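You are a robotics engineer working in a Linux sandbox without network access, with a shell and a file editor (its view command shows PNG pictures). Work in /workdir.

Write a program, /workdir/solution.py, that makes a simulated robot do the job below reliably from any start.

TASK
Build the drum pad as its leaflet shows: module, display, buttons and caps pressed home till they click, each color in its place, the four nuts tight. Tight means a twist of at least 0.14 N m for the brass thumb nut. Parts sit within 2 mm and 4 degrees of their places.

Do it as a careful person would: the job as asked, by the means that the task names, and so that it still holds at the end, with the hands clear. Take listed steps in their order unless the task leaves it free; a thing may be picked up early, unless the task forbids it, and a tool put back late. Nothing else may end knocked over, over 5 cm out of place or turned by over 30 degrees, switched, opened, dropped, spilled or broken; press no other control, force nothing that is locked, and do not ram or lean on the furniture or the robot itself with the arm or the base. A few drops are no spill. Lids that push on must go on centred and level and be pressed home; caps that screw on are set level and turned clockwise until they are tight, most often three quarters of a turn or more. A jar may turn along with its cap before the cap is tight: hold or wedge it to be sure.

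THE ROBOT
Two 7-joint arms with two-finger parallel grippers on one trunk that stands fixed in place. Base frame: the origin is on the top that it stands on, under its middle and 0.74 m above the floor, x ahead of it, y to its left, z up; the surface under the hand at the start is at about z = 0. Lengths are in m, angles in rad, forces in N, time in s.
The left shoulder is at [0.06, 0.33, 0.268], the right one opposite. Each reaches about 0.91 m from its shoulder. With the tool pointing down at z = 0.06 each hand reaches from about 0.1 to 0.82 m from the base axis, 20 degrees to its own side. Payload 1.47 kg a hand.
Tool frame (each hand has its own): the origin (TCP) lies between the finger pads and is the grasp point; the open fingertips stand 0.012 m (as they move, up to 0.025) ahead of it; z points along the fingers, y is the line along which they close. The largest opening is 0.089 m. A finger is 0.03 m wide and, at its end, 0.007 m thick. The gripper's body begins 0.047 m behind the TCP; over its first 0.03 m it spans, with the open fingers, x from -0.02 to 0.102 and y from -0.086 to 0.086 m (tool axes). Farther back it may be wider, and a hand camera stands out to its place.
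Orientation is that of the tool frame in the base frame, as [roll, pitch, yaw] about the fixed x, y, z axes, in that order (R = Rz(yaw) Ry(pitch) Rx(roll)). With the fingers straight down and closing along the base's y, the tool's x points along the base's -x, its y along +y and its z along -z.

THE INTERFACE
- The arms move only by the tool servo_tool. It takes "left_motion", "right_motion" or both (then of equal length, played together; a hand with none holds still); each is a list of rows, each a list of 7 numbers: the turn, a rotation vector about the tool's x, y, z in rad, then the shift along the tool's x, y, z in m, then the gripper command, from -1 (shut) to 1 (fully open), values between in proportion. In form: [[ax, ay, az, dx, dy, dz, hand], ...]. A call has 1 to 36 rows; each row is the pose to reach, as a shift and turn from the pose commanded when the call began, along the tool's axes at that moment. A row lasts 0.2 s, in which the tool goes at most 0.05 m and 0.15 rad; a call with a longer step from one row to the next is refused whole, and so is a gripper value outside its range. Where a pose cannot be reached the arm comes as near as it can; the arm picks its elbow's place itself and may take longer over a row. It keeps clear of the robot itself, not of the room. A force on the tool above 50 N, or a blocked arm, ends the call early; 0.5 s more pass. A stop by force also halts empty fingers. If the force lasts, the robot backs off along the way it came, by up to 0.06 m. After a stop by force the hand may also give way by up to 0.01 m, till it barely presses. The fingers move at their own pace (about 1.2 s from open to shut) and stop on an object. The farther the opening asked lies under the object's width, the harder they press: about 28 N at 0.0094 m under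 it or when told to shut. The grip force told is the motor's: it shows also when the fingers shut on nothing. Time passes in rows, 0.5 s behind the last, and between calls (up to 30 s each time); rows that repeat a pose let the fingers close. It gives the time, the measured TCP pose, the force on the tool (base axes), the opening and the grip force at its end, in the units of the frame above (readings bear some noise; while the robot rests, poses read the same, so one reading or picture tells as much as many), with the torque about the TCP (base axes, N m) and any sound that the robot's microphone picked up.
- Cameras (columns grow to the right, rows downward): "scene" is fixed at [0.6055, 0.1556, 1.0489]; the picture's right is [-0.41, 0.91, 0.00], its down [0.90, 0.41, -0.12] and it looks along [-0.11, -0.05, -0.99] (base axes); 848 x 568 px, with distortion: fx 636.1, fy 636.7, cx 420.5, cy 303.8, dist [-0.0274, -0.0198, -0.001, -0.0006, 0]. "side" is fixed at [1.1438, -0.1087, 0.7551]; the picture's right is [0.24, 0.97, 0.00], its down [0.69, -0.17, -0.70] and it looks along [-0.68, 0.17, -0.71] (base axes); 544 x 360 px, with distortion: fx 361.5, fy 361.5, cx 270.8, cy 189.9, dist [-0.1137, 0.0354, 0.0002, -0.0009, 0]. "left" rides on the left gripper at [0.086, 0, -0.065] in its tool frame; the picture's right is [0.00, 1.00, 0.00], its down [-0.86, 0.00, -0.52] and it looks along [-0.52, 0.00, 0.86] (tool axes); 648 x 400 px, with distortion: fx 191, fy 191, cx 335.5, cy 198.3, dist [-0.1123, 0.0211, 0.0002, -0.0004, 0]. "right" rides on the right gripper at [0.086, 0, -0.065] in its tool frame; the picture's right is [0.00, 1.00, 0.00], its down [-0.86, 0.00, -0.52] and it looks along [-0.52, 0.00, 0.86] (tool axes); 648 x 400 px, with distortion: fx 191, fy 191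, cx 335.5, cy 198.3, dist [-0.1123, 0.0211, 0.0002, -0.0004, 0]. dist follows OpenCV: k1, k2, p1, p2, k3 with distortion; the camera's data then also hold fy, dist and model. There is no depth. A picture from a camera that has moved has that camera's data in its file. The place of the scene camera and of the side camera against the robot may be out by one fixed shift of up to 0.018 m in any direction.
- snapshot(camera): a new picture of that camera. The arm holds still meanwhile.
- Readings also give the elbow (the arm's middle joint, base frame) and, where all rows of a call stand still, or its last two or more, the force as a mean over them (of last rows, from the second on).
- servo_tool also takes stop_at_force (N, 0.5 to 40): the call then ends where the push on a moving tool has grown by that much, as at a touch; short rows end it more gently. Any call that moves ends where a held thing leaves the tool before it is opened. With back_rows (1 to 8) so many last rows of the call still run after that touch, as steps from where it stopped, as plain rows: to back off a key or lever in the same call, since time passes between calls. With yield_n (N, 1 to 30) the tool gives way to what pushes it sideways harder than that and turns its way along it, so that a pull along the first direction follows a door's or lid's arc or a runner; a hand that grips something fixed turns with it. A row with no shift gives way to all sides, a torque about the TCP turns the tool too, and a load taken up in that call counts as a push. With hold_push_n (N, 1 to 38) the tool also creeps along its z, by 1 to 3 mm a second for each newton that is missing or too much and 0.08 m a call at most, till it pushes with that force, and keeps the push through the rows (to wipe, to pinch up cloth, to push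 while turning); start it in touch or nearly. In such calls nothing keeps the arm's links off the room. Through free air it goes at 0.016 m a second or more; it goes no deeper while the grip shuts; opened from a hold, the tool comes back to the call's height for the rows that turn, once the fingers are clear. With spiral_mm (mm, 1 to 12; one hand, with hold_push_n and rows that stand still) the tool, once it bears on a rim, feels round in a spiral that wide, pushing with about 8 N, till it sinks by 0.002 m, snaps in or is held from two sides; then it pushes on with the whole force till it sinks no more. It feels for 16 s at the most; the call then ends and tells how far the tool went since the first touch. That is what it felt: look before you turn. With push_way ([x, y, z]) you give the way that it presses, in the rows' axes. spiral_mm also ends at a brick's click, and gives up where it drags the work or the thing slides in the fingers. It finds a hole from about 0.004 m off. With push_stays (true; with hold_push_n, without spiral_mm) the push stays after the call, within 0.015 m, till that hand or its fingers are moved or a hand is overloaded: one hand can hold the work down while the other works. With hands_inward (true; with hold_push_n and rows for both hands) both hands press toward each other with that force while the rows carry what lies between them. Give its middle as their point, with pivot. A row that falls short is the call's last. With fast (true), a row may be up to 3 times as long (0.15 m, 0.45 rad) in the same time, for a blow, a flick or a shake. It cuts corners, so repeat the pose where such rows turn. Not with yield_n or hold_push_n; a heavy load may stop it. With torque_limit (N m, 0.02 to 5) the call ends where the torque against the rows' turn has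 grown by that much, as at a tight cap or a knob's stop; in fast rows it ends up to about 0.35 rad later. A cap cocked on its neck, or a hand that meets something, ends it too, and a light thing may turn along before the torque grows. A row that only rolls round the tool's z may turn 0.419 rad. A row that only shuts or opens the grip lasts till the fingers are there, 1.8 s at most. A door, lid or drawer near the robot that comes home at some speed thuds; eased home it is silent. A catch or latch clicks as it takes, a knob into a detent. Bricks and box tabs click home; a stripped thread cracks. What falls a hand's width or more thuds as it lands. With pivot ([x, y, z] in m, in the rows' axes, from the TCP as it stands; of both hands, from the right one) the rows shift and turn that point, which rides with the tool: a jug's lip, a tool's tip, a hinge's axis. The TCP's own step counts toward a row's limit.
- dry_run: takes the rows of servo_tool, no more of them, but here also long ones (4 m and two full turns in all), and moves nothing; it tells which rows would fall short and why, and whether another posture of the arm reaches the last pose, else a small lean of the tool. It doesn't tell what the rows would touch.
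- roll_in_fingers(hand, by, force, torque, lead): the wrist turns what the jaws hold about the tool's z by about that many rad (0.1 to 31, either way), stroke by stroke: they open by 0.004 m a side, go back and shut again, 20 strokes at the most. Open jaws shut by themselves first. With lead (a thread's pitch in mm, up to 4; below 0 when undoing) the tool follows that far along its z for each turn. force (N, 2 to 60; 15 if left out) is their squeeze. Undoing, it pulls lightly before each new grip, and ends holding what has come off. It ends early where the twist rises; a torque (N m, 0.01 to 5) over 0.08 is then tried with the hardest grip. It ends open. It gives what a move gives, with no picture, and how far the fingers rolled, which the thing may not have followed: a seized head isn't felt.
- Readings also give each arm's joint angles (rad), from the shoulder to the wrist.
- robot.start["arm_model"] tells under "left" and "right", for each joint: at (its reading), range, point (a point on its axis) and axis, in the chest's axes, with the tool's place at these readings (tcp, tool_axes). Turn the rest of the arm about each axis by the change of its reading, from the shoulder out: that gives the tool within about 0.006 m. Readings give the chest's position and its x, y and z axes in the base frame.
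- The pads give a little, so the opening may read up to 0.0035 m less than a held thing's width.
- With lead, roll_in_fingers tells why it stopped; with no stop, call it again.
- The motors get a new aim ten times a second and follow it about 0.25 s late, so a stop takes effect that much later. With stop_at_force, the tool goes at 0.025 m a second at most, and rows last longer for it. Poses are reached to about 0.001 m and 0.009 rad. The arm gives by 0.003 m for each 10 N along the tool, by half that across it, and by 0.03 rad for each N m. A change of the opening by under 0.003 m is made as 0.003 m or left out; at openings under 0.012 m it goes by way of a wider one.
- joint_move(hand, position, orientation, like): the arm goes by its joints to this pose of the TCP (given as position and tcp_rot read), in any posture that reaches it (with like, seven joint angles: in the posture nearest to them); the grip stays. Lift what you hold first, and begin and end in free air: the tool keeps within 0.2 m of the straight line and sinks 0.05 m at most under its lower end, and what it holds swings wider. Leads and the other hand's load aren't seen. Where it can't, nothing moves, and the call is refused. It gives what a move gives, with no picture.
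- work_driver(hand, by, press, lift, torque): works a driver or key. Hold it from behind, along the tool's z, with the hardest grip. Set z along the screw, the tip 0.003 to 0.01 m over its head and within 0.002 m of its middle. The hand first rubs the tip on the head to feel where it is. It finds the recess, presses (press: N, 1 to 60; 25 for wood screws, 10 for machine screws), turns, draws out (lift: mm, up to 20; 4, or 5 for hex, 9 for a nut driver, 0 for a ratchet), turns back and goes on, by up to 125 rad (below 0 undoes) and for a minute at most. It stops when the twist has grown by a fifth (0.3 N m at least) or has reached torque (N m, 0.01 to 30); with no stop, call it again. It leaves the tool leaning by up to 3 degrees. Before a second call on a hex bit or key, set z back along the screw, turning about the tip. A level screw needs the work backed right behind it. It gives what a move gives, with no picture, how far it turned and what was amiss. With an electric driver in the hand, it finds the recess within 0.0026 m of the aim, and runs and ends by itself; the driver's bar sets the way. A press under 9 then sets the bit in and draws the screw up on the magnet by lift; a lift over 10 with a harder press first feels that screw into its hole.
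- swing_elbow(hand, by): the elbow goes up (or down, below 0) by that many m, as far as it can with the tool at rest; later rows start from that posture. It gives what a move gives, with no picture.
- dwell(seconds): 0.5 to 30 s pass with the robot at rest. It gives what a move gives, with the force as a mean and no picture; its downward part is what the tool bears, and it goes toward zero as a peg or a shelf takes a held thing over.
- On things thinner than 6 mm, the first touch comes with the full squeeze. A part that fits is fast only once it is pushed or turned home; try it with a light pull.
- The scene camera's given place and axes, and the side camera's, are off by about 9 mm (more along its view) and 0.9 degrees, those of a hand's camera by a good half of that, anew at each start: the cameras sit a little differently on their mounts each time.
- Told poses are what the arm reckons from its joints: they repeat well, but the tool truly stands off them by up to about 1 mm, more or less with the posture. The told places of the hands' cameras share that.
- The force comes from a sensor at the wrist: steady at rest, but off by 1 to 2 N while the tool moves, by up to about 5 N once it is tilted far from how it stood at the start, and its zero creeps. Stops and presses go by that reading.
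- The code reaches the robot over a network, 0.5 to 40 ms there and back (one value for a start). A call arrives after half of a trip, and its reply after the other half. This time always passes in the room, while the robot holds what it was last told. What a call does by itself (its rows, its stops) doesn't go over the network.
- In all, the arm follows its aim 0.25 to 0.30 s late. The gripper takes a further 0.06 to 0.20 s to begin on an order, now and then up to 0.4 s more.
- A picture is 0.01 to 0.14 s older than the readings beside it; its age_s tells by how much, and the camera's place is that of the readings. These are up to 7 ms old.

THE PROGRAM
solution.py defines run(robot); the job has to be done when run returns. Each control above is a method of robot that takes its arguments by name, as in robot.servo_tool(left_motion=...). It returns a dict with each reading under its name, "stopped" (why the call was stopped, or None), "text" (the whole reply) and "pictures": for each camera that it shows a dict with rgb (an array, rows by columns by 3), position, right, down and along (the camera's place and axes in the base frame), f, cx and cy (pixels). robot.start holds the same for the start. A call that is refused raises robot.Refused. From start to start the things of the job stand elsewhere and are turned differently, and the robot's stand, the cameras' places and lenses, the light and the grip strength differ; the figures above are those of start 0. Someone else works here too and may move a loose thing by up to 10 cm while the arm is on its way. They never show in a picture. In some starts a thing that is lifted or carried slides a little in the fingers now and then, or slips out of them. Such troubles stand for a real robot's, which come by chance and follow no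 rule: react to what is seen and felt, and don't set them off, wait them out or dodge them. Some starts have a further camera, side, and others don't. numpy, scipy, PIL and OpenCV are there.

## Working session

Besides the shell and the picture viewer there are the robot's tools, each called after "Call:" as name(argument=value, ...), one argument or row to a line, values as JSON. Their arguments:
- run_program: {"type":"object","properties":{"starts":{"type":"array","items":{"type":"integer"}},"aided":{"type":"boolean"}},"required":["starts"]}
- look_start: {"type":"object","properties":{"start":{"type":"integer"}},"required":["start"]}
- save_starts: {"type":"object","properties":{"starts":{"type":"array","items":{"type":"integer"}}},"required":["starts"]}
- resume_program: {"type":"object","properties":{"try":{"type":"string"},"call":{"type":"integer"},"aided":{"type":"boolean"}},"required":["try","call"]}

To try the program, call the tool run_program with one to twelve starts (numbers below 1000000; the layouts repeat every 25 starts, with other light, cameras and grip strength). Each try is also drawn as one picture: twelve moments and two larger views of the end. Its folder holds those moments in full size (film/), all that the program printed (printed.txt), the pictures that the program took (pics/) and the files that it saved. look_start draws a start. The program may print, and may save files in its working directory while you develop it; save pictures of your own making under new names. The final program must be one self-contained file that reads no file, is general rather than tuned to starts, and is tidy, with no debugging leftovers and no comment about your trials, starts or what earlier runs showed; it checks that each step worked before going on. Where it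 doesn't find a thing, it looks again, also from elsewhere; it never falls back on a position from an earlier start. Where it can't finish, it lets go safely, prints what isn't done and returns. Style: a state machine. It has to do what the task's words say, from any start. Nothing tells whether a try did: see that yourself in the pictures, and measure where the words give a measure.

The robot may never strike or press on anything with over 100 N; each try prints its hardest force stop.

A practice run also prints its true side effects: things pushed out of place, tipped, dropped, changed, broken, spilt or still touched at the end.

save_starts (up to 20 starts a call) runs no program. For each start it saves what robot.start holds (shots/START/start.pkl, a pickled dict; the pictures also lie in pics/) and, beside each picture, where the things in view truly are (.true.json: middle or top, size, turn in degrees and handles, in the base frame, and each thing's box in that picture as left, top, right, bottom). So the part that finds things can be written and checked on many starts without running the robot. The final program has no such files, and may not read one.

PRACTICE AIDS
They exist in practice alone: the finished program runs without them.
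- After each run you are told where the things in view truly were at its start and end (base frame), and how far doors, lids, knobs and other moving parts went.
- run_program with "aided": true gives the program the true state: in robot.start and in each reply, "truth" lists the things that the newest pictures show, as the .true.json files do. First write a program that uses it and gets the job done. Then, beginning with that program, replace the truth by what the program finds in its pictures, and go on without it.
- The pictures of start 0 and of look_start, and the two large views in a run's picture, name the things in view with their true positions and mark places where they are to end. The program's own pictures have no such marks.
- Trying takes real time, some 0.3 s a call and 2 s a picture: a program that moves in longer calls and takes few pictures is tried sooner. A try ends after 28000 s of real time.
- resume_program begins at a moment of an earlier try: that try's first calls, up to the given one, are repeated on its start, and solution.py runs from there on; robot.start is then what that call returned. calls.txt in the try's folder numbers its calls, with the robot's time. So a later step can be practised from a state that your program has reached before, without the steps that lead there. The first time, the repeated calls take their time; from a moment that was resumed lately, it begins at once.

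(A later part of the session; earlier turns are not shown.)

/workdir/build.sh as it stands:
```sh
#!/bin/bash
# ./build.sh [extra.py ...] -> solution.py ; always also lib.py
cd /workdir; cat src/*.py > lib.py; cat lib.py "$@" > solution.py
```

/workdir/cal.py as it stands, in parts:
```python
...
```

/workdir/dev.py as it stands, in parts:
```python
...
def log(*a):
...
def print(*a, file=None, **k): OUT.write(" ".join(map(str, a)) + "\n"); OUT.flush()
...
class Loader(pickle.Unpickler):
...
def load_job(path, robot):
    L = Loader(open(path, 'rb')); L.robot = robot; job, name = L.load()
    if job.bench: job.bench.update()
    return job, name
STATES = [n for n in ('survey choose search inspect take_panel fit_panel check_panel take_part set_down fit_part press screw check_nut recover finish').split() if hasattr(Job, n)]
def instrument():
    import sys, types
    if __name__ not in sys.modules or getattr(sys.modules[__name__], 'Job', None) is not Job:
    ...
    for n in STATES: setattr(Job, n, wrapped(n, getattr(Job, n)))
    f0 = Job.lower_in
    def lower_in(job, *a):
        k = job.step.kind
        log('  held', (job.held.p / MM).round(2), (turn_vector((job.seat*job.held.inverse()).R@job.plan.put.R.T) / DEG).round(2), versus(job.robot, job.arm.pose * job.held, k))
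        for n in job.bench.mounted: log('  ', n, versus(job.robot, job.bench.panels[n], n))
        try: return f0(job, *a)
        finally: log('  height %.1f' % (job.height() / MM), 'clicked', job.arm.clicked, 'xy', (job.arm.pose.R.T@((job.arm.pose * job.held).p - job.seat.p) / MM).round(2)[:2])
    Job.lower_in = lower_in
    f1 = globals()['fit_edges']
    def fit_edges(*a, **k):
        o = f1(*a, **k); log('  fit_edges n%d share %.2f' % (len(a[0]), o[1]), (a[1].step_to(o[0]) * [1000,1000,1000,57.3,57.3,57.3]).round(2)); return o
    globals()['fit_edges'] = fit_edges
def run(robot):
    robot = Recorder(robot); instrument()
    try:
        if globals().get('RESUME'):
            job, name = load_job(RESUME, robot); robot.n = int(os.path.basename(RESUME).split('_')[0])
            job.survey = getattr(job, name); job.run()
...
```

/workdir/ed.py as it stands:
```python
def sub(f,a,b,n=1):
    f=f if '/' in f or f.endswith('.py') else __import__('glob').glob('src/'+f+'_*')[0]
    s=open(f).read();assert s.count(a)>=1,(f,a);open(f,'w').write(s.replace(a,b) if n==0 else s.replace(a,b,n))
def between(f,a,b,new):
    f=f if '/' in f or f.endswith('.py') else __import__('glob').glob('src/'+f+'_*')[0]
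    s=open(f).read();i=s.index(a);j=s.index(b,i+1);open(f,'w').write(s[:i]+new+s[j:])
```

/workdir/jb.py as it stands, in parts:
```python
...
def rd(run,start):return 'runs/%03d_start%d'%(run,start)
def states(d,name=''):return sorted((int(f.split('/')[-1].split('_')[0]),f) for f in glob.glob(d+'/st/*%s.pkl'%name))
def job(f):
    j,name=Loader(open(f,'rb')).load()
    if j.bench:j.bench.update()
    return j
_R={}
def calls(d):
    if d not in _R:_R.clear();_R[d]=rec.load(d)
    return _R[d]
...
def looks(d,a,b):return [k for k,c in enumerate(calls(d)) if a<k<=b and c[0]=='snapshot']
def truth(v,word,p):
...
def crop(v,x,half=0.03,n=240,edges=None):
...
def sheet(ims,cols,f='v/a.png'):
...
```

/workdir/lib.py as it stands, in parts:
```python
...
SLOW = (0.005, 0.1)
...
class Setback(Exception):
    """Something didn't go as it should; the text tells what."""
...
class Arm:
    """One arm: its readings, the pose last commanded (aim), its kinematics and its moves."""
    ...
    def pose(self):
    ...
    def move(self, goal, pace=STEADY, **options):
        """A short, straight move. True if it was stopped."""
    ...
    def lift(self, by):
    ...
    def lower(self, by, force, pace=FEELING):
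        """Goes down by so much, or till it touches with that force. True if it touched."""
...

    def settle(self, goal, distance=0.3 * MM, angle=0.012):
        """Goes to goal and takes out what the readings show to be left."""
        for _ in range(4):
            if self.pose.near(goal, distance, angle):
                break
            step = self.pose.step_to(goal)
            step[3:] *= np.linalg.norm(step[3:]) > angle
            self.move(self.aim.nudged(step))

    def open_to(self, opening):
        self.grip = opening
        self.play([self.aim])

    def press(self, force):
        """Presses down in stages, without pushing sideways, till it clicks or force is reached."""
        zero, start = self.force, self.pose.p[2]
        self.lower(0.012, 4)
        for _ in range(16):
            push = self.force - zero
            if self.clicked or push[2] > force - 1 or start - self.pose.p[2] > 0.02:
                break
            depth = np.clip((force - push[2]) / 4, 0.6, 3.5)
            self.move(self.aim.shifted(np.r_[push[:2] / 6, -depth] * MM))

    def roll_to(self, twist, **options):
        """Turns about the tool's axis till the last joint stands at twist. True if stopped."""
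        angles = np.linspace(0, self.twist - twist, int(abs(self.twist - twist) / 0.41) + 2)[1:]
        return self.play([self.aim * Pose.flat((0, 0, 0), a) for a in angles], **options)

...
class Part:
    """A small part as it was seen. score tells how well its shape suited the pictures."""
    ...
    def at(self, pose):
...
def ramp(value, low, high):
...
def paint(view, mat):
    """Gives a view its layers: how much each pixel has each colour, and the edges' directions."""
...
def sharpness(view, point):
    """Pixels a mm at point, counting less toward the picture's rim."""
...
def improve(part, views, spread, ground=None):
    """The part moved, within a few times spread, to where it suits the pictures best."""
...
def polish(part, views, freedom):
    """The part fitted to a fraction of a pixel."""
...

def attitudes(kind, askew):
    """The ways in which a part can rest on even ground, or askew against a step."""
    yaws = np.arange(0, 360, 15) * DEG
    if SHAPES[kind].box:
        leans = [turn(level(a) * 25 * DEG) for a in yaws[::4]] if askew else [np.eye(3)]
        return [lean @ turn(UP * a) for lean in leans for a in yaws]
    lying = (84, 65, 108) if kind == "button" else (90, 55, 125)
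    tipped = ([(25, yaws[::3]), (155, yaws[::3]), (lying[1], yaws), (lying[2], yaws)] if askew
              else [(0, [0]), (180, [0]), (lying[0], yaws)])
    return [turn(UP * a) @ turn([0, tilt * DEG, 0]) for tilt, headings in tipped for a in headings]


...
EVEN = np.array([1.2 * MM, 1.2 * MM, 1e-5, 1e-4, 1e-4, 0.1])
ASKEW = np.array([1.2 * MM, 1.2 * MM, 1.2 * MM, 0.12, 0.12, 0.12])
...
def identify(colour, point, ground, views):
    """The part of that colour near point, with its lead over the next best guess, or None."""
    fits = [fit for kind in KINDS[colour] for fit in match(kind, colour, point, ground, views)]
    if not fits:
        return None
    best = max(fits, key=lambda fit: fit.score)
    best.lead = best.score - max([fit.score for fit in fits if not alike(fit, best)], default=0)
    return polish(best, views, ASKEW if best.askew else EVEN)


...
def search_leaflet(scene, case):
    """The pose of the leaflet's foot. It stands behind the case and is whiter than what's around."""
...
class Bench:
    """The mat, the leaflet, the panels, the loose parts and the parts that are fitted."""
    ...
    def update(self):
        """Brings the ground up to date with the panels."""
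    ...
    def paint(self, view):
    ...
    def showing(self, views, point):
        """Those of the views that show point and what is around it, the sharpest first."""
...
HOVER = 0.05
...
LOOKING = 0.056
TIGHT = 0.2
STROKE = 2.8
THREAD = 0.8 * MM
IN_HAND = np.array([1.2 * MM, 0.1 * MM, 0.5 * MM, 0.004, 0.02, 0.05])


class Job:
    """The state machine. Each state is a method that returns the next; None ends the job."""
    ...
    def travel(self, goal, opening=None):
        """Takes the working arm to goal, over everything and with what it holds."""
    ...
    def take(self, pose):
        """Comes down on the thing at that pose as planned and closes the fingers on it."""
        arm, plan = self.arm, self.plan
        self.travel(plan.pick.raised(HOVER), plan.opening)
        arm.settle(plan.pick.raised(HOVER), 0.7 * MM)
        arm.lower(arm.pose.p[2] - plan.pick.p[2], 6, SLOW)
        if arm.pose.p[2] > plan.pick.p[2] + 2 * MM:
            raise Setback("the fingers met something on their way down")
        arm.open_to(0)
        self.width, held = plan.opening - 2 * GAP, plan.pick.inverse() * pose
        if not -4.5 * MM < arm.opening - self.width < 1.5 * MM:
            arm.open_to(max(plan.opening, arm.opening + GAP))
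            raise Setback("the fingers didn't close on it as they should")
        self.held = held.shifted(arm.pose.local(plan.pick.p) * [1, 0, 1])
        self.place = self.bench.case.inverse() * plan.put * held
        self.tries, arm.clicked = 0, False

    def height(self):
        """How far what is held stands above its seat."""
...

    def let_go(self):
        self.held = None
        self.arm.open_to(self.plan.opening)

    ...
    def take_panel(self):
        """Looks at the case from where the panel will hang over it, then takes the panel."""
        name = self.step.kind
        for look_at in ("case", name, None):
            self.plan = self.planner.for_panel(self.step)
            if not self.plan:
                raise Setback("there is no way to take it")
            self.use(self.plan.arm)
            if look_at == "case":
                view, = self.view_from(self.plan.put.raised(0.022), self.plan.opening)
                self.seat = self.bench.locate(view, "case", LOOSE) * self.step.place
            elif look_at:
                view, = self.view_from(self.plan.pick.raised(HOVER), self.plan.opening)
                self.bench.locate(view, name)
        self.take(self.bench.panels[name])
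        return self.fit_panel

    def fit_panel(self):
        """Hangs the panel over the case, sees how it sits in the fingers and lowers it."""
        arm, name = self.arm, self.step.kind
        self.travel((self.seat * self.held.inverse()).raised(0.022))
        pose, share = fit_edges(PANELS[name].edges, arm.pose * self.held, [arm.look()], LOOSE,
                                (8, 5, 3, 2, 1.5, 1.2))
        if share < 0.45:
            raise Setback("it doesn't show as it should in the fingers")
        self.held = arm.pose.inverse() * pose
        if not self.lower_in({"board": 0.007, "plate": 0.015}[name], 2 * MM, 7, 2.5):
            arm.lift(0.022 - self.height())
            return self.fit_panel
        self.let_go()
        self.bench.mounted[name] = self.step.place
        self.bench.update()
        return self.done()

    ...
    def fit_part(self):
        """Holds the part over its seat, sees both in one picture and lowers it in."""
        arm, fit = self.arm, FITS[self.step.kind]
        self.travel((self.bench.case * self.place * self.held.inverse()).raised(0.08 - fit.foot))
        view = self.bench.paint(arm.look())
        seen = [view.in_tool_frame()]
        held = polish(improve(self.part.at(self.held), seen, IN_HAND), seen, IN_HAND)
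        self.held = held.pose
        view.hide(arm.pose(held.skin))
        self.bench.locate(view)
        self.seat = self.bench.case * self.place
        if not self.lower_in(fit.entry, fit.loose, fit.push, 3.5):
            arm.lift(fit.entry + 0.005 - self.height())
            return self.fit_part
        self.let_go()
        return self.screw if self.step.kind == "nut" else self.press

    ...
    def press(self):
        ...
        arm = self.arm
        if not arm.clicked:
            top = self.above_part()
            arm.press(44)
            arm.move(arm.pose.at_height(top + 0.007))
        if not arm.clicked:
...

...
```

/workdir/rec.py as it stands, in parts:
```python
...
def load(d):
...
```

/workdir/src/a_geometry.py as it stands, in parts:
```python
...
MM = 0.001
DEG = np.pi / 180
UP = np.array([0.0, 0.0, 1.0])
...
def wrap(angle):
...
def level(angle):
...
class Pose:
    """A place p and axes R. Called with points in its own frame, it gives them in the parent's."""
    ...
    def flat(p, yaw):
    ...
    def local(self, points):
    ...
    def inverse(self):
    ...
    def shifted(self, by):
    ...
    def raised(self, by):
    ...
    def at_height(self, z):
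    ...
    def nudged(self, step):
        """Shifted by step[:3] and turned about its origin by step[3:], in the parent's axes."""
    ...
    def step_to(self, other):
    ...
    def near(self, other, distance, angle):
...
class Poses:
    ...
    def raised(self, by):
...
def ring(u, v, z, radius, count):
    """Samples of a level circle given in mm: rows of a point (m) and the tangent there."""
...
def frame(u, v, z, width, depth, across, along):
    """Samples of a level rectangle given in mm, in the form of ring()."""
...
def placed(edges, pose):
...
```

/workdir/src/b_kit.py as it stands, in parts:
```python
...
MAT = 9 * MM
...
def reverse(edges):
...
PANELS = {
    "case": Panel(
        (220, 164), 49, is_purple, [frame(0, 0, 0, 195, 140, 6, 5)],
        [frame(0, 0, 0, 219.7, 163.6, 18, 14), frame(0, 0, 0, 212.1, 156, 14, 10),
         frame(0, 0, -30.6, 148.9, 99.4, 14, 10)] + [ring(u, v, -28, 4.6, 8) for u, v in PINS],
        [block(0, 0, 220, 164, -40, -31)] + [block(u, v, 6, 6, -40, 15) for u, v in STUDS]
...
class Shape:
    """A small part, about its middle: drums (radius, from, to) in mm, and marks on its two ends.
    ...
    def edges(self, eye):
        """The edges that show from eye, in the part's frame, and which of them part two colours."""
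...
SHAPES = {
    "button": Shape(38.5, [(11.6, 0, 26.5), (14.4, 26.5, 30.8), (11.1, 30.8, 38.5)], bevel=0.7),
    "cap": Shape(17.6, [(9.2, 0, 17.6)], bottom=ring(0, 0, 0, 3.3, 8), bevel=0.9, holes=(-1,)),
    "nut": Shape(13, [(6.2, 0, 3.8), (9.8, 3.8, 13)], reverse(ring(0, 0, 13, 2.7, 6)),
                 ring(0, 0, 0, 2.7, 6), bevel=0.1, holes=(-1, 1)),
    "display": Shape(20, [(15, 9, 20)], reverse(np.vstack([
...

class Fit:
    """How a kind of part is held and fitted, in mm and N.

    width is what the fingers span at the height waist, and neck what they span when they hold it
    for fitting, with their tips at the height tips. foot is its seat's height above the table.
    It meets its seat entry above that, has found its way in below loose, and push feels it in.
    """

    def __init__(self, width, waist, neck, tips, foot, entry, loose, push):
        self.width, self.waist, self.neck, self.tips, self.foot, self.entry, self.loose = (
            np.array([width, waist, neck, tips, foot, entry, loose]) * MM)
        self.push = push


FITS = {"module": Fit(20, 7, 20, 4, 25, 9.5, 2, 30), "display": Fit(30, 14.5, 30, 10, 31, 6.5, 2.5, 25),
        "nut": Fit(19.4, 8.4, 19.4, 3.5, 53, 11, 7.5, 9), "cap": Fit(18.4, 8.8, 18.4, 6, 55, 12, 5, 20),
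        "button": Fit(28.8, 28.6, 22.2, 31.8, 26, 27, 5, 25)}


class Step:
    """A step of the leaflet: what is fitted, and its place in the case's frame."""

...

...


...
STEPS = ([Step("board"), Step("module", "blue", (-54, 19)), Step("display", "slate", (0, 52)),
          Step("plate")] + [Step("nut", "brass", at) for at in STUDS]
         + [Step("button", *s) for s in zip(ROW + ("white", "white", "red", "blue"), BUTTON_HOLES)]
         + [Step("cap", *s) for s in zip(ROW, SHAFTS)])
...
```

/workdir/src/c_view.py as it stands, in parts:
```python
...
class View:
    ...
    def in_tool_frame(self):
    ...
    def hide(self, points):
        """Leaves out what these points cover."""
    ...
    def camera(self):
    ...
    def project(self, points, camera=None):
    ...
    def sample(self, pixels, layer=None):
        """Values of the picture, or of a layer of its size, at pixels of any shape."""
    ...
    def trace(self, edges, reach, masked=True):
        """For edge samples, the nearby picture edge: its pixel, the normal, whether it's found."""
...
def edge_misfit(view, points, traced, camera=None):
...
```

View /workdir/v/a.png

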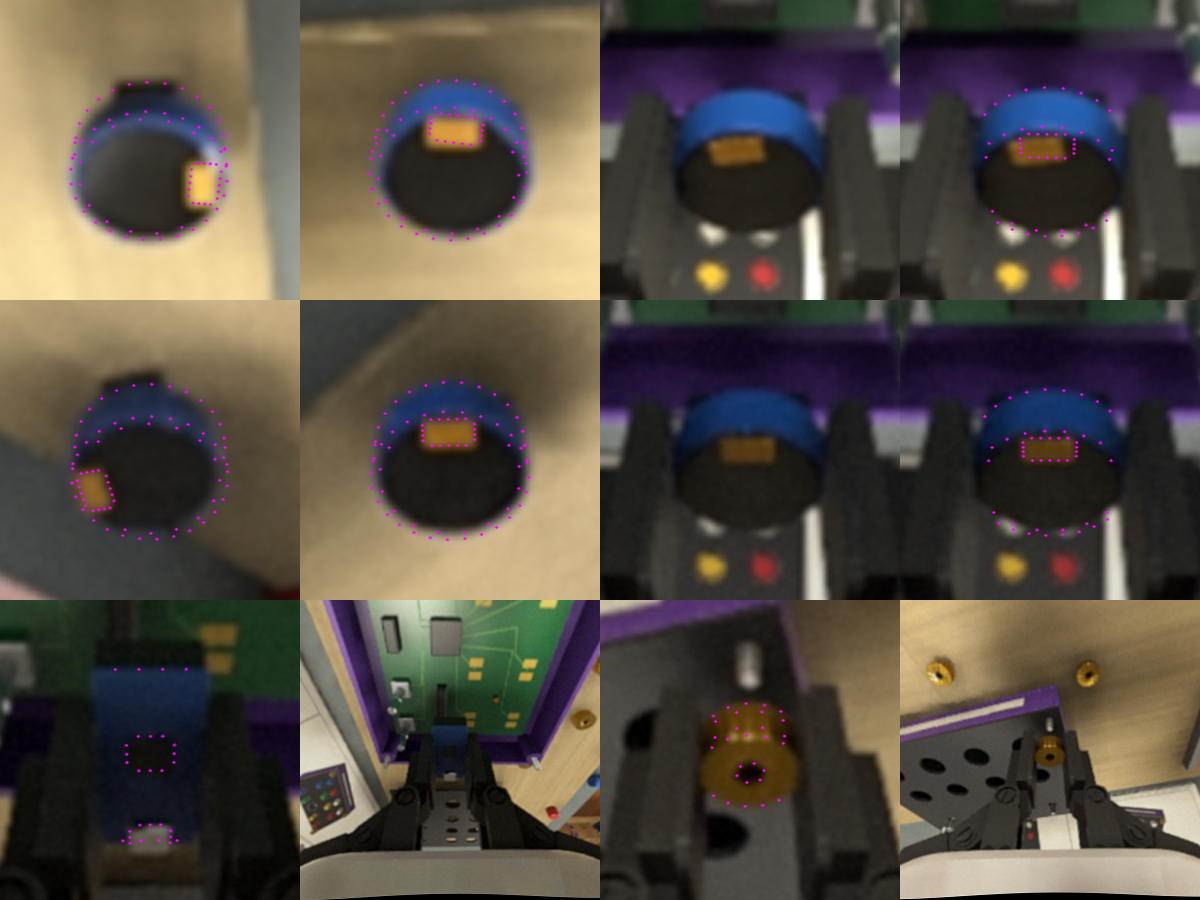

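```bash
cd /workdir && python - <<'E'
from ed import *
between('b','class Fit:','class Step:','''class Fit:
    """How a kind of part is held and fitted, in mm and N.

    width is what the fingers span at the height waist, and neck what they span when they hold it
    for fitting, with their tips at the height tips. foot is its seat's height above the table.
    It meets its seat entry above that, and has found its way in if probe takes it below mouth.
    """

    def __init__(self, width, waist, neck, tips, foot, entry, mouth, probe):
        self.width, self.waist, self.neck, self.tips, self.foot, self.entry, self.mouth = (
            np.array([width, waist, neck, tips, foot, entry, mouth]) * MM)
        self.probe = probe


FITS = {"board": Fit(20, 10, 20, 5, 23, 7, 2, 8), "plate": Fit(24, 2, 24, 0, 49, 18, 2, 8),
        "module": Fit(20, 7, 20, 4, 25, 9.5, 7, 20), "display": Fit(30, 14.5, 30, 10, 31, 6.5, 4, 14),
        "nut": Fit(19.4, 8.4, 19.4, 3.5, 53, 11, 8, 8), "cap": Fit(18.4, 8.8, 18.4, 6, 55, 12, 8, 12),
        "button": Fit(28.8, 28.6, 22.2, 31.8, 26, 27, 6, 12)}


''')
between('d','    def settle(','    def open_to','''    def settle(self, goal, distance=0.45 * MM, angle=0.012):
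        """Sinks a little, and takes out what the readings show it to be off the line above goal."""
        for _ in range(3):
            step = self.pose.step_to(goal)
            step[3:] *= np.linalg.norm(step[3:]) > angle
            if np.linalg.norm(step[:2]) < distance and not step[3:].any():
                break
            self.move(self.aim.nudged(np.r_[0.7 * step[:2], -MM, 0.7 * step[3:]]))

''')
between('d','    def press(','    def roll_to','''    def press(self, forces, floor):
        """Presses down in stages, giving way sideways, till it clicks or the tool is at floor.

        forces(z) is the most that it may press with at the height z. It ends without load.
        """
        zero = self.force
        self.lower(self.pose.p[2] - floor, 4, (0.003, 0.1))
        for _ in range(30):
            push, z = self.force - zero, self.pose.p[2]
            if self.clicked or push[2] > forces(z) - 1 or z < floor:
                break
            depth = np.clip((forces(z) - push[2]) / 3.5, 0.7, 3.5)
            self.move(self.aim.shifted(np.r_[push[:2] / 7, -depth] * MM))
        self.move(self.pose)

''')
between('h','    def lower_in(','    def let_go','''    def lower_in(self):
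        """Lowers what is held into its seat, trying around the place if need be. True if it went in."""
        arm, fit, panel = self.arm, FITS[self.step.kind], self.step.kind in PANELS
        home = self.seat * self.held.inverse()
        firm = fit.probe if panel or self.step.kind == "nut" else FIRM
        for hop in HOPS[self.tries]:
            goal = home.shifted(home.R @ hop)
            arm.move(goal.at_height(arm.aim.p[2]))
            if self.height() > fit.entry + 8 * MM:
                arm.lower(self.height() - fit.entry - 5 * MM, 5, SLOW)
            arm.settle(goal, angle=0.004 if panel else 0.012)
            arm.press(lambda z: firm if z < home.p[2] + fit.mouth else fit.probe, home.p[2] - 2 * MM)
            if arm.clicked or self.height() < fit.mouth:
                return True
            arm.lift(max(fit.entry - self.height(), 0) + 4 * MM)
        self.tries += 1
        if self.tries == len(HOPS):
            raise Setback("it doesn't go in")
        return False

''')
sub('h','''        if not self.lower_in({"board": 0.007, "plate": 0.015}[name], 2 * MM, 7, 2.5):
            arm.lift(0.022 - self.height())
''','''        if not self.lower_in():
''')
sub('h','self.travel((self.seat * self.held.inverse()).raised(0.022))','self.travel((self.seat * self.held.inverse()).raised(HANGING))')
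sub('h','self.plan.put.raised(0.022)','self.plan.put.raised(HANGING)')
between('h','        seen = [view.in_tool_frame()]','        view.hide(','''        held = in_fingers(self.part.at(self.held), view)
        if not held.pose.near(self.held, 2.2 * MM, 0.3) or held.askew:
            self.held = held.pose
            raise Setback("it has slid in the fingers")
        self.held = held.pose
''')
sub('h','''        if not self.lower_in(fit.entry, fit.loose, fit.push, 3.5):
            arm.lift(fit.entry + 0.005 - self.height())
''','''        if not self.lower_in():
''')
sub('h','''IN_HAND = np.array([1.2 * MM, 0.1 * MM, 0.5 * MM, 0.004, 0.02, 0.05])
''','''HANGING = 0.026
FIRM = 32
HARDEST = 47
HOPS = [np.r_[[np.zeros(3)], ring(0, 0, 0, radius, count)[:, :3]] for radius, count in ((1.3, 6), (2.5, 10))]
''')
sub('h','TIGHT = 0.2\n','TIGHT = 0.23\n')
sub('h','            arm.press(44)\n','            arm.press(lambda z: HARDEST, top - 3 * MM)\n')
sub('h','''        self.held = held.shifted(arm.pose.local(plan.pick.p) * [1, 0, 1])
''','''        self.held = held.shifted(arm.pose.local(plan.pick.p) * [1, 0, 1])
''')
sub('h','''        self.travel(plan.pick.raised(HOVER), plan.opening)
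        arm.settle(plan.pick.raised(HOVER), 0.7 * MM)
''','''        self.travel(plan.pick.raised(HOVER), plan.opening)
        arm.settle(plan.pick, 0.8 * MM)
''')
sub('e','''def attitudes(kind, askew):''','''def turn_to_tab(part, views):
    """A display turned so that its gold tab lies where the pictures show it; others as they are."""
    if part.kind != "display":
        return part
    angles = np.arange(-50, 50.1, 2) * DEG
    spots = part.pose(np.array([9, 10.5, 12])[:, None, None] * MM * level(angles - np.pi / 2)
                      + UP * part.shape.height / 2)
    gold = np.full(len(angles), 1e-6)
    for view in views:
        r, _, b = np.moveaxis(view.sample(view.project(spots)), -1, 0)
        gold += np.maximum(r - 1.5 * b, 0).sum(0) * sharpness(view, part.pose.p)
    gold = ramp(gold / gold.max(), 0.3, 0.7)
    return part.at(part.pose * Pose.flat((0, 0, 0), gold @ angles / gold.sum()))


GRASPED = np.array([1.2 * MM, 1e-5, 1e-5, 1e-4, 1e-4, 1e-4])
SLID = np.array([2 * MM, 1e-5, 2 * MM, 1e-4, 0.12, 1e-4])


def in_fingers(part, view):
    """A held part, in the tool's frame, as the hand's view shows it; askew if it has slid."""
    views = [view.in_tool_frame()]
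    part = turn_to_tab(part, views)
    kept = polish(improve(part, views, GRASPED), views, GRASPED)
    slid = improve(part, views, SLID)
    kept.askew, slid.askew = False, True
    return slid if slid.score > kept.score + 0.1 else turn_to_tab(kept, views)


def attitudes(kind, askew):''')
sub('e',"    return polish(best, views, ASKEW if best.askew else EVEN)","    return turn_to_tab(polish(best, views, ASKEW if best.askew else EVEN), views)")
sub('dev.py',"    Job.lower_in = lower_in\n","""    Job.lower_in = lower_in
    f2 = globals()['in_fingers']
    def in_fingers(part, view):
        o = f2(part, view); log('  in_fingers sc %.2f askew %d' % (o.score, o.askew), (part.pose.step_to(o.pose) * [1000,1000,1000,57.3,57.3,57.3]).round(1)); return o
    globals()['in_fingers'] = in_fingers
    f3 = Arm.press
    def press(arm, forces, floor):
        n = arm.robot.n; f3(arm, forces, floor); log('  pressed calls', arm.robot.n - n, 'over floor %.1f' % ((arm.pose.p[2] - floor) / MM), arm.clicked)
    Arm.press = press
""")
E
./build.sh; cat > t13.py <<'E'
from jb import *
for s in(1,37,25,27,30,34):
  d=rd(16,s)
  for k,f in states(d,'fit_part'):
    j=job(f);p=j.part;v=view(d,j,looks(d,k,k+9)[0]);h=p.at(j.held);V=[v.in_tool_frame()]
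    o=in_fingers(h,v);sl=improve(turn_to_tab(h,V),V,SLID);t=truth(v,p.kind,j.arm.pose.p)
    print(s,k,p.kind,'%.2f %.2f'%(o.score,sl.score),h.pose.step_to(o.pose)*[1000,1000,1000,57,57,57],h.pose.step_to(sl.pose)*[1000,1000,1000,57,57,57],'yawerr %.1f'%(wrap((j.arm.pose*o.pose).yaw-t['yaw']*DEG)/DEG))
    if p.kind=='display':
        V=[view(d,j,c) for c in looks(d,0,k)[-2:]];t=truth(V[-1],'display',p.pose.p);print('   mat',wrap(turn_to_tab(p,V).pose.yaw-t['yaw']*DEG)/DEG)
E
OMP_NUM_THREADS=1 python t13.py
```

```text
1 67 module 0.60 0.62 [-0.81 -0.01  0.01 -0.    0.   -0.  ] [-0.55  0.   -0.1  -0.    2.52 -0.  ] yawerr -0.2
1 91 display 0.59 0.59 [ -1.07   0.     2.23  -0.37   3.63 -11.77] [ -1.07   0.     2.23  -0.37   3.63 -11.77] yawerr 1.8
   mat -9.277031363471574
1 102 display 0.48 0.54 [ -2.97   0.01  -0.01  -0.64   0.   -10.48] [ -3.74  -0.01   0.44  -0.43  -4.35 -18.87] yawerr 2.8
   mat -19.82636403154068
1 155 nut 0.89 0.89 [-0.02  0.01  0.01 -0.    0.   -0.  ] [-1.26  0.01  1.54 -0.    1.05 -0.  ] yawerr 76.7
37 85 module 0.45 0.49 [ 0.1   0.02 -0.   -0.   -0.    0.  ] [ 2.84  0.01 -2.71 -0.    5.52  0.01] yawerr 1.3
37 108 display 0.42 0.50 [-0.08 -0.01  0.01  0.    0.   -1.59] [-1.22 -0.    3.32 -0.05  3.55 -1.62] yawerr -0.4
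   mat -2.130528651787683
37 159 nut 0.82 0.81 [-0.52  0.    0.   -0.    0.   -0.  ] [-1.94  0.    1.52  0.    3.6   0.  ] yawerr -96.3
25 66 module 0.56 0.59 [ 0.72  0.    0.01 -0.    0.    0.  ] [ 2.41 -0.   -0.83  0.    2.11 -0.  ] yawerr -0.3
25 73 module 0.56 0.56 [-0.27  0.01 -0.   -0.    0.01  0.  ] [ 1.14  0.   -0.81 -0.    0.67 -0.  ] yawerr 1.0
27 64 module 0.49 0.52 [ 0.43 -0.    0.01 -0.   -0.    0.  ] [ 1.42  0.01 -1.14 -0.01  5.54  0.01] yawerr -0.2
27 75 module 0.58 0.59 [-0.02 -0.    0.    0.    0.   -0.  ] [ 1.77 -0.   -1.47 -0.    3.03  0.  ] yawerr -0.4
30 65 module 0.45 0.51 [ 0.89  0.01 -0.   -0.    0.   -0.  ] [ 1.49  0.   -1.63 -0.   -3.18 -0.  ] yawerr 0.2
30 76 module 0.49 0.49 [-0.76 -0.01  0.01  0.    0.01 -0.  ] [ 0.58  0.   -1.12  0.   -0.08  0.  ] yawerr 0.1
34 73 module 0.42 0.44 [ 0.29 -0.01  0.    0.01 -0.    0.  ] [ 2.09 -0.   -1.79 -0.    0.88  0.  ] yawerr 0.0
34 84 module 0.49 0.52 [ 0.02 -0.   -0.    0.   -0.    0.  ] [ 1.66 -0.   -1.47  0.    2.38  0.  ] yawerr -1.0
34 97 module 0.50 0.52 [-0.05 -0.01  0.    0.    0.    0.  ] [ 1.95  0.   -1.78 -0.    2.1  -0.  ] yawerr -0.4
34 128 module 0.41 0.51 [-0.95 -0.01 -0.01  0.01  0.   -0.  ] [ 1.33  0.   -1.59 -0.   -3.22 -0.01] yawerr 0.0
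34 139 module 0.38 0.42 [-1.33  0.01  0.01 -0.    0.01 -0.  ] [ 0.21 -0.    0.42  0.    4.33  0.  ] yawerr 0.4
34 150 module 0.50 0.55 [-0.06 -0.   -0.   -0.   -0.   -0.  ] [ 3.08  0.01 -2.88  0.    1.13  0.  ] yawerr -0.1
34 183 module 0.43 0.46 [ 0.93  0.01 -0.    0.   -0.   -0.  ] [ 1.8  -0.   -1.01  0.   -0.43 -0.  ] yawerr -0.5
34 194 module 0.45 0.47 [ 0.01  0.   -0.   -0.   -0.   -0.  ] [ 2.6   0.01 -2.27 -0.    1.24  0.  ] yawerr 1.2
34 207 module 0.50 0.51 [-0.37 -0.    0.   -0.   -0.   -0.01] [ 0.36  0.01 -1.06  0.   -1.1  -0.  ] yawerr 0.3
```

```bash
cd /workdir && cat > t14.py <<'E'
from jb import *
import ds
data={'display':[],'module':[]}
for d in ds.RUNS:
    arms,V,W,T=ds.load(d)
    B=Bench(W,search_leaflet(V[0],W['case']))
    for t in T:
        k='display' if 'display' in t['name'] else 'module' if 'module' in t['name'] else None
        if k and t['tilt']<2:
            p=Part(k,{'display':'slate','module':'blue'}[k],Pose.flat(t['centre'],t['yaw']*DEG).at_height(MAT+SHAPES[k].height/2))
            vs=[B.paint(v) for v in B.showing(V[1:],p.pose.p) if sharpness(v,p.pose.p)>0.75]
            if len(vs)>1:
                p=polish(improve(p,vs,EVEN*0.5),vs,EVEN)
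                for v in vs:v.tints=v.fields=v.shade=None;v.rgb=v.rgb.astype(np.uint8)
                data[k].append((p.pose,vs));print(k,t['size'],len(vs),round(p.score,2),end='; ')
pickle.dump(data,open('v/shape.pkl','wb'))
E
OMP_NUM_THREADS=1 python t14.py; cat > t15.py <<'E'
from jb import *
data=pickle.load(open('v/shape.pkl','rb'));ims=[]
for k in data:
    L=[(sharpness(v,p.p),p,v) for p,vs in data[k] for v in vs];L.sort(key=lambda a:-a[0])
    for s,p,v in L[:10]:
        v.rgb=v.rgb.astype(np.float32);ims.append(crop(v,p.p,0.026,260,Part(k,'',p).edges(v)[0]))
sheet(ims,5)
E
OMP_NUM_THREADS=1 python t15.py
```

```text
module [0.046, 0.02, 0.014] 5 0.85; display [0.03, 0.03, 0.02] 5 nan; module [0.046, 0.02, 0.014] 2 0.84; module [0.046, 0.02, 0.014] 5 0.87; display [0.03, 0.03, 0.02] 5 0.56; module [0.046, 0.02, 0.014] 5 0.77; display [0.03, 0.03, 0.02] 5 0.55; module [0.046, 0.02, 0.014] 5 0.8; display [0.03, 0.03, 0.02] 5 0.54; module [0.046, 0.02, 0.014] 5 0.89; display [0.03, 0.03, 0.02] 5 0.47; display [0.03, 0.03, 0.02] 5 0.4; module [0.046, 0.02, 0.014] 4 0.81; display [0.03, 0.03, 0.02] 5 0.54; display [0.03, 0.03, 0.02] 5 0.48; module [0.046, 0.02, 0.014] 5 0.82; display [0.03, 0.03, 0.02] 5 0.53; module [0.046, 0.02, 0.014] 5 0.81; display [0.03, 0.03, 0.02] 4 0.52; module [0.046, 0.02, 0.014] 4 0.77; display [0.03, 0.03, 0.02] 5 0.56; /workdir/lib.py:929: RuntimeWarning: divide by zero encountered in log
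  r, g, b = np.moveaxis(np.log((rgb + 6) / (175 * wood + 6)).astype(np.float32), -1, 0)
/workdir/lib.py:932: RuntimeWarning: divide by zero encountered in log
  gleam = np.log((rgb[..., 2] + 6) / (around + 6.0))
/workdir/lib.py:946: RuntimeWarning: invalid value encountered in subtract
  field = np.stack([(dx * dx - dy * dy).sum(2), 2 * (dx * dy).sum(2)], -1)
/workdir/lib.py:946: RuntimeWarning: invalid value encountered in multiply
  field = np.stack([(dx * dx - dy * dy).sum(2), 2 * (dx * dy).sum(2)], -1)
numpy/_core/_methods.py:51: RuntimeWarning: invalid value encountered in reduce
  return umr_sum(a, axis, dtype, out, keepdims, initial, where)
/workdir/lib.py:947: RuntimeWarning: invalid value encountered in divide
  field /= np.linalg.norm(field, axis=2, keepdims=True) + 0.028 ** 2
Traceback (most recent call last):
  File "/workdir/t14.py", line 16, in <module>
    pickle.dump(data,open('v/shape.pkl','wb'))
    ~~~~~~~~~~~^^^^^^^^^^^^^^^^^^^^^^^^^^^^^^^
AttributeError: Can't get local object 'views.<locals>.Rb'
Traceback (most recent call last):
  File "/workdir/t15.py", line 2, in <module>
    data=pickle.load(open('v/shape.pkl','rb'));ims=[]
EOFError: Ran out of input
```

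View /workdir/v/a.png

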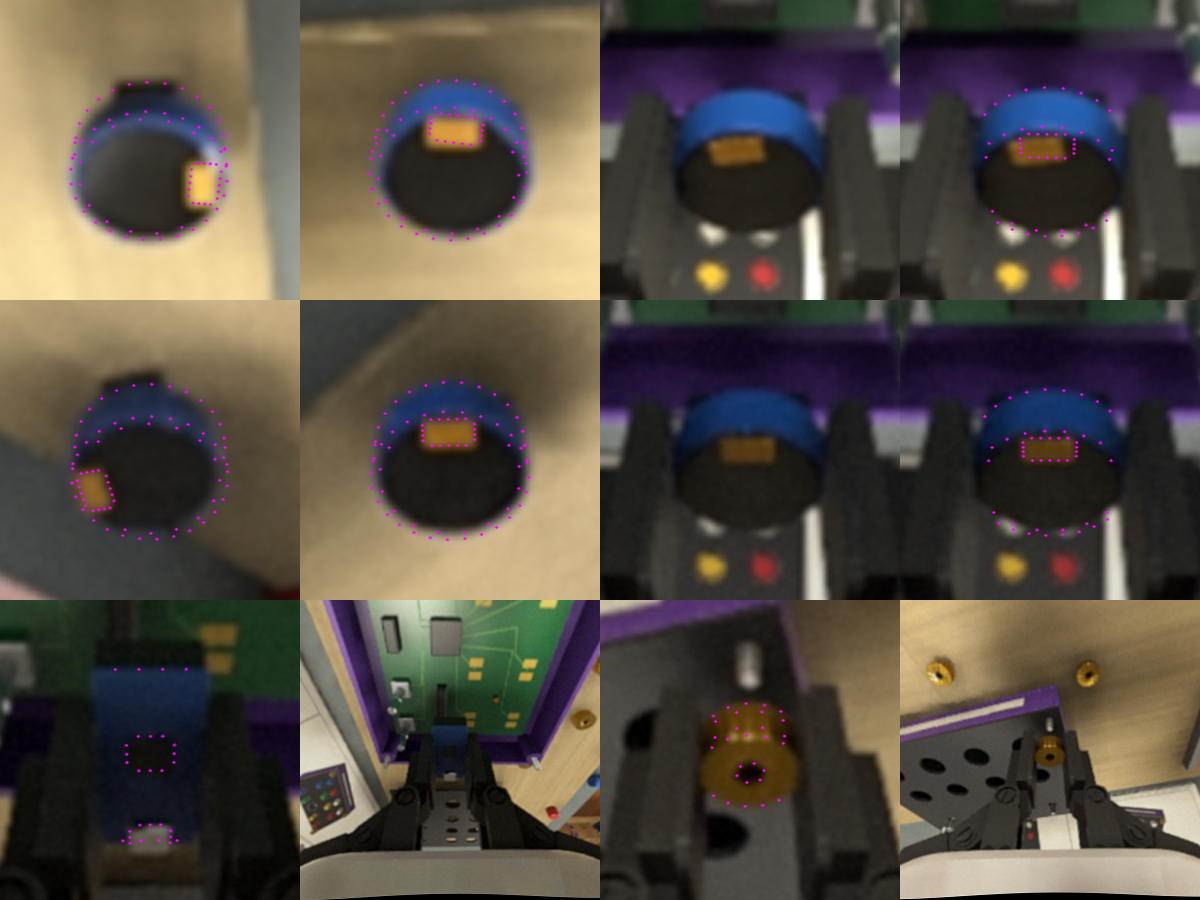

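```bash
cd /workdir && python - <<'E'
from ed import *
sub('t14.py',"                for v in vs:v.tints=v.fields=v.shade=None;v.rgb=v.rgb.astype(np.uint8)\n","                vs=[copy.copy(v) for v in vs]\n                for v in vs:v.told=v.camera;v.arm=v.truth=v.tints=v.fields=v.shade=None;v.rgb=v.rgb.astype(np.uint8)\n")
sub('t14.py',";print(k,t['size'],len(vs),round(p.score,2),end='; ')","")
E
OMP_NUM_THREADS=1 python t14.py; OMP_NUM_THREADS=1 python t15.py
```

```text
(no output)
```

View /workdir/v/a.png

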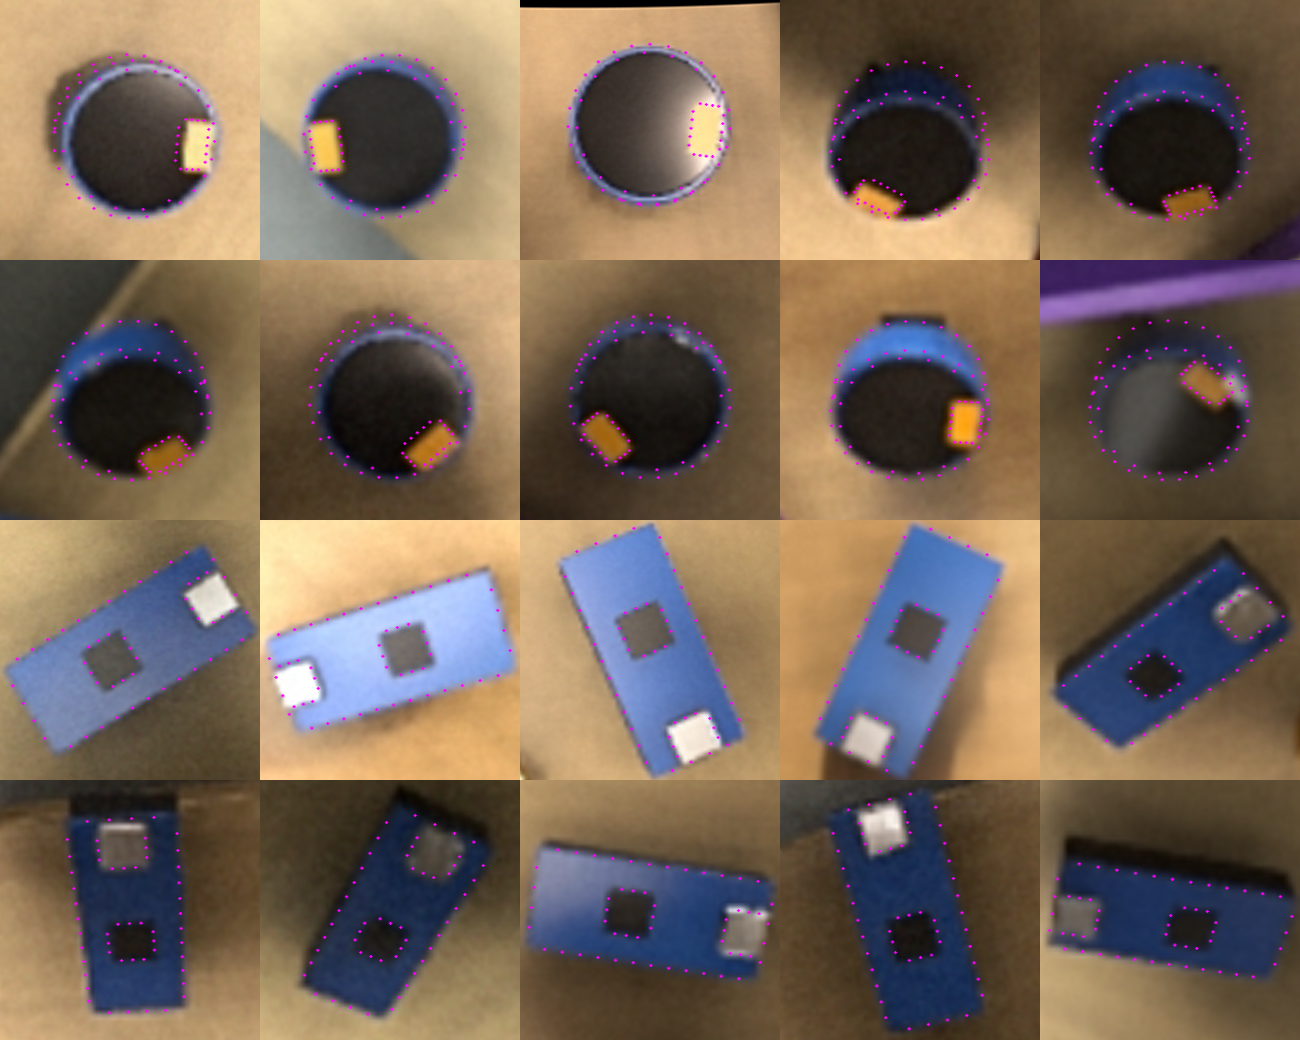

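```bash
cd /workdir && cat > t16.py <<'E'
from jb import *
from scipy.optimize import least_squares as LS
data=pickle.load(open('v/shape.pkl','rb'))
def disp(q):
    r,z0,z1,rs,zs,tv,tw,td,tz=q
    return Shape(20,[(r,z0,z1)],reverse(np.vstack([ring(0,0,zs,rs,16)[np.r_[:10,14:16]],frame(0,tv,tz,tw,td,5,4)])))
def mod(q):
    L,W,z,cu,cw,cz,uu,ul,uw,uz=q
    return Shape(14,[],np.vstack([frame(0,0,z,L,W,12,4),reverse(frame(cu,0,cz,cw,cw,3,3)),reverse(frame(uu,0,uz,ul,uw,3,3)[:9])]),box=[(-23,-10,0),(23,10,12)])
for k,mk,q in(('display',disp,[14.7,9,19,13.4,20,-10.7,9.5,5.7,20.3]),('module',mod,[46,20,11.7,4,9,12.4,-18.4,8,8.6,14.4])):
    q=np.array(q,float);D=[[p,vs] for p,vs in data[k]]
    for _,vs in D:
        for v in vs:v.rgb=v.rgb.astype(np.float32)
    for it in range(4):
        S=mk(q);J=[];R=[];dq=[mk(q+0.01*e) for e in np.eye(len(q))]
        n=len(q)+3*len(D)
        for i,(p,vs) in enumerate(D):
            for v in vs:
                eye=p.local(v.camera.p);E,b=S.edges(eye);Es=[s.edges(eye)[0] for s in dq]
                if any(len(e)!=len(E) for e in Es):continue
                t=v.trace(placed(E,p),1.2);t=(t[0],t[1],t[2]&b);r=edge_misfit(v,p(E[:,:3]),t);j=np.zeros((len(r),n))
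                for a,e in enumerate(Es):j[:,a]=(edge_misfit(v,p(e[:,:3]),t)-r)/0.01
                for a,c in enumerate((0,1,5)):j[:,len(q)+3*i+a]=(edge_misfit(v,p.nudged(1e-5*np.eye(6)[c])(E[:,:3]),t)-r)/1e-5*1e-3
                J.append(j);R.append(r)
        J=np.vstack(J);R=np.concatenate(R);w=1/(1+(R/0.5)**2);x=-np.linalg.solve(J.T@(J*w[:,None])+1e-2*np.eye(n),J.T@(R*w))
        q=q+x[:len(q)]
        for i,d in enumerate(D):s=x[len(q)+3*i:][:3]*1e-3;d[0]=d[0].nudged(np.r_[s[:2],0,0,0,s[2]])
        print(k,q,np.median(abs(R)))
E
OMP_NUM_THREADS=1 python t16.py
```

```text
display [ 14.72   9.17  18.8   13.47  20.11 -10.58   9.56   5.57  20.65] 0.36261656619042226
display [ 14.74   9.23  18.63  13.51  20.19 -10.5    9.56   5.52  20.78] 0.33716511427871515
display [ 14.76   9.28  18.52  13.55  20.22 -10.46   9.57   5.5   20.82] 0.31164370057456686
display [ 14.77   9.3   18.44  13.56  20.22 -10.43   9.57   5.5   20.83] 0.3111190932742265
module [ 46.11  20.08  11.31   4.02   9.07  12.12 -18.48   7.97   8.38  14.23] 0.2885090902402243
module [ 46.15  20.12  11.17   4.02   9.09  12.02 -18.53   7.96   8.22  14.18] 0.24885995946319983
module [ 46.17  20.14  11.1    4.02   9.11  11.99 -18.56   7.96   8.11  14.17] 0.24432613700093536
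module [ 46.17  20.15  11.07   4.01   9.11  11.97 -18.58   7.96   8.04  14.19] 0.24007584079441588
```

```bash
cd /workdir && python - <<'E'
from ed import *
between('b','    "display": Shape(','}\nKINDS','''    "display": Shape(20, [(14.8, 9.2, 18.4)], reverse(np.vstack([
        ring(0, 0, 20.1, 13.5, 16)[np.r_[:10, 14:16]], frame(0, -10.5, 20.7, 9.6, 5.5, 5, 4)])),
        box=[(-13, -7, 0), (13, 7, 20)]),
    "module": Shape(14, [], np.vstack([
        frame(0, 0, 11.1, 46.1, 20.1, 12, 4), reverse(frame(4, 0, 12, 9, 9, 3, 3)),
        reverse(frame(-18.6, 0, 14.1, 8, 8, 3, 3)[:9])]), box=[(-23, -10, 0), (23, 10, 12)]),
''')
E
./build.sh; OMP_NUM_THREADS=1 python t13.py | grep -v "^34"
```

```text
1 67 module 0.60 0.62 [-0.81 -0.01  0.01 -0.    0.   -0.  ] [-0.55  0.   -0.1  -0.    2.52 -0.  ] yawerr -0.2
1 91 display 0.59 0.59 [ -1.07   0.     2.23  -0.37   3.63 -11.77] [ -1.07   0.     2.23  -0.37   3.63 -11.77] yawerr 1.8
   mat -9.277031363471574
1 102 display 0.48 0.54 [ -2.97   0.01  -0.01  -0.64   0.   -10.48] [ -3.74  -0.01   0.44  -0.43  -4.35 -18.87] yawerr 2.8
   mat -19.82636403154068
1 155 nut 0.89 0.89 [-0.02  0.01  0.01 -0.    0.   -0.  ] [-1.26  0.01  1.54 -0.    1.05 -0.  ] yawerr 76.7
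37 85 module 0.45 0.49 [ 0.1   0.02 -0.   -0.   -0.    0.  ] [ 2.84  0.01 -2.71 -0.    5.52  0.01] yawerr 1.3
37 108 display 0.42 0.50 [-0.08 -0.01  0.01  0.    0.   -1.59] [-1.22 -0.    3.32 -0.05  3.55 -1.62] yawerr -0.4
   mat -2.130528651787683
37 159 nut 0.82 0.81 [-0.52  0.    0.   -0.    0.   -0.  ] [-1.94  0.    1.52  0.    3.6   0.  ] yawerr -96.3
25 66 module 0.56 0.59 [ 0.72  0.    0.01 -0.    0.    0.  ] [ 2.41 -0.   -0.83  0.    2.11 -0.  ] yawerr -0.3
25 73 module 0.56 0.56 [-0.27  0.01 -0.   -0.    0.01  0.  ] [ 1.14  0.   -0.81 -0.    0.67 -0.  ] yawerr 1.0
27 64 module 0.49 0.52 [ 0.43 -0.    0.01 -0.   -0.    0.  ] [ 1.42  0.01 -1.14 -0.01  5.54  0.01] yawerr -0.2
27 75 module 0.58 0.59 [-0.02 -0.    0.    0.    0.   -0.  ] [ 1.77 -0.   -1.47 -0.    3.03  0.  ] yawerr -0.4
30 65 module 0.45 0.51 [ 0.89  0.01 -0.   -0.    0.   -0.  ] [ 1.49  0.   -1.63 -0.   -3.18 -0.  ] yawerr 0.2
30 76 module 0.49 0.49 [-0.76 -0.01  0.01  0.    0.01 -0.  ] [ 0.58  0.   -1.12  0.   -0.08  0.  ] yawerr 0.1
```

```bash
cd /workdir && python - <<'E'
from ed import *
sub('jb.py',"    if j.bench:j.bench.update()\n","    if j.bench:\n        j.bench.update()\n        for p in j.bench.loose+j.bench.fitted+[j.part]:\n            if p:p.shape=SHAPES[p.kind]\n")
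sub('dev.py',"    if job.bench: job.bench.update()\n","    if job.bench:\n        job.bench.update()\n        for p in job.bench.loose+job.bench.fitted+[job.part]:\n            if p:p.shape=SHAPES[p.kind]\n")
E
cat >> t13.py <<'E'
d=rd(16,1);j=job(d+'/st/86_take_part.pkl');V=[view(d,j,c) for c in looks(d,0,86)[-2:]]
p=identify('slate',j.part.pose.p,j.bench.ground,V);t=truth(V[-1],'display',p.pose.p);print((p.pose.p-t['centre'])*1000,wrap(p.pose.yaw-t['yaw']*DEG)/DEG,p.score,p.lead)
E
OMP_NUM_THREADS=1 python t13.py | grep -v "^34"
```

```text
1 67 module 0.59 0.60 [-1.09 -0.   -0.01  0.01 -0.   -0.  ] [ 0.56 -0.   -1.58 -0.    2.52  0.  ] yawerr -0.2
1 91 display 0.54 0.54 [ -0.36   0.01   0.    -0.     0.   -11.38] [  0.16   0.01  -0.25   0.08  -0.73 -11.78] yawerr 1.4
   mat -9.277031363471574
1 102 display 0.37 0.46 [ -2.53   0.01   0.    -0.68  -0.   -11.03] [ -2.46   0.01  -1.83   0.11  -7.58 -18.88] yawerr 3.4
   mat -19.82636403154068
1 155 nut 0.89 0.89 [-0.02  0.01  0.01 -0.    0.   -0.  ] [-1.26  0.01  1.54 -0.    1.05 -0.  ] yawerr 76.7
37 85 module 0.45 0.48 [-0.2   0.03  0.01 -0.   -0.   -0.  ] [ 2.44  0.01 -2.53  0.    2.22 -0.  ] yawerr 1.3
37 108 display 0.49 0.50 [ 0.31  0.01  0.    0.   -0.   -1.75] [ 0.5  -0.    0.28  0.01 -1.11 -1.62] yawerr -0.2
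   mat -2.130528651787683
37 159 nut 0.82 0.81 [-0.52  0.    0.   -0.    0.   -0.  ] [-1.94  0.    1.52  0.    3.6   0.  ] yawerr -96.3
25 66 module 0.55 0.58 [ 0.38  0.    0.01  0.    0.   -0.  ] [ 2.34  0.   -1.15 -0.    2.66 -0.  ] yawerr -0.3
25 73 module 0.56 0.56 [-0.57  0.   -0.01 -0.   -0.   -0.  ] [ 0.37  0.   -0.64 -0.    0.18 -0.  ] yawerr 1.0
27 64 module 0.48 0.52 [ 0.07  0.02  0.01 -0.   -0.   -0.  ] [ 0.54 -0.   -1.87  0.   -3.19  0.  ] yawerr -0.2
27 75 module 0.56 0.57 [-0.21 -0.   -0.    0.01  0.   -0.  ] [ 2.6  -0.   -2.79 -0.    2.6   0.  ] yawerr -0.4
30 65 module 0.44 0.50 [ 0.45  0.01 -0.01  0.    0.    0.  ] [ 1.5   0.01 -2.12 -0.   -3.19 -0.  ] yawerr 0.2
30 76 module 0.49 0.49 [-1.14 -0.01  0.   -0.    0.    0.  ] [ 0.6   0.   -1.18  0.    1.28 -0.  ] yawerr 0.1
[-0.23  0.79  0.  ] -0.1789300797962821 0.5072036590773447 0.019684703805563863
```

```bash
cd /workdir && cat > e1.py <<'E'
def PREP(job):
    log('cwd', os.getcwd(), os.path.exists('/workdir/runs'), os.listdir('.'))
    S=list(STEPS); g=int(round(job.robot.start['right_position'][0]*1e4))%3
    first=[S[:7],[S[0],S[3]]+S[8:14],[S[0],S[3]]+S[16:]+S[14:16]][g]
    job.todo=first+[s for s in S if s not in first]; job.left=20-len(first); log('group',g)
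STOP=lambda job,name: len(job.todo)<=job.left or job.setbacks>4 or job.robot.clock>800
E
./build.sh dev.py e1.py
```

```text
(no output)
```

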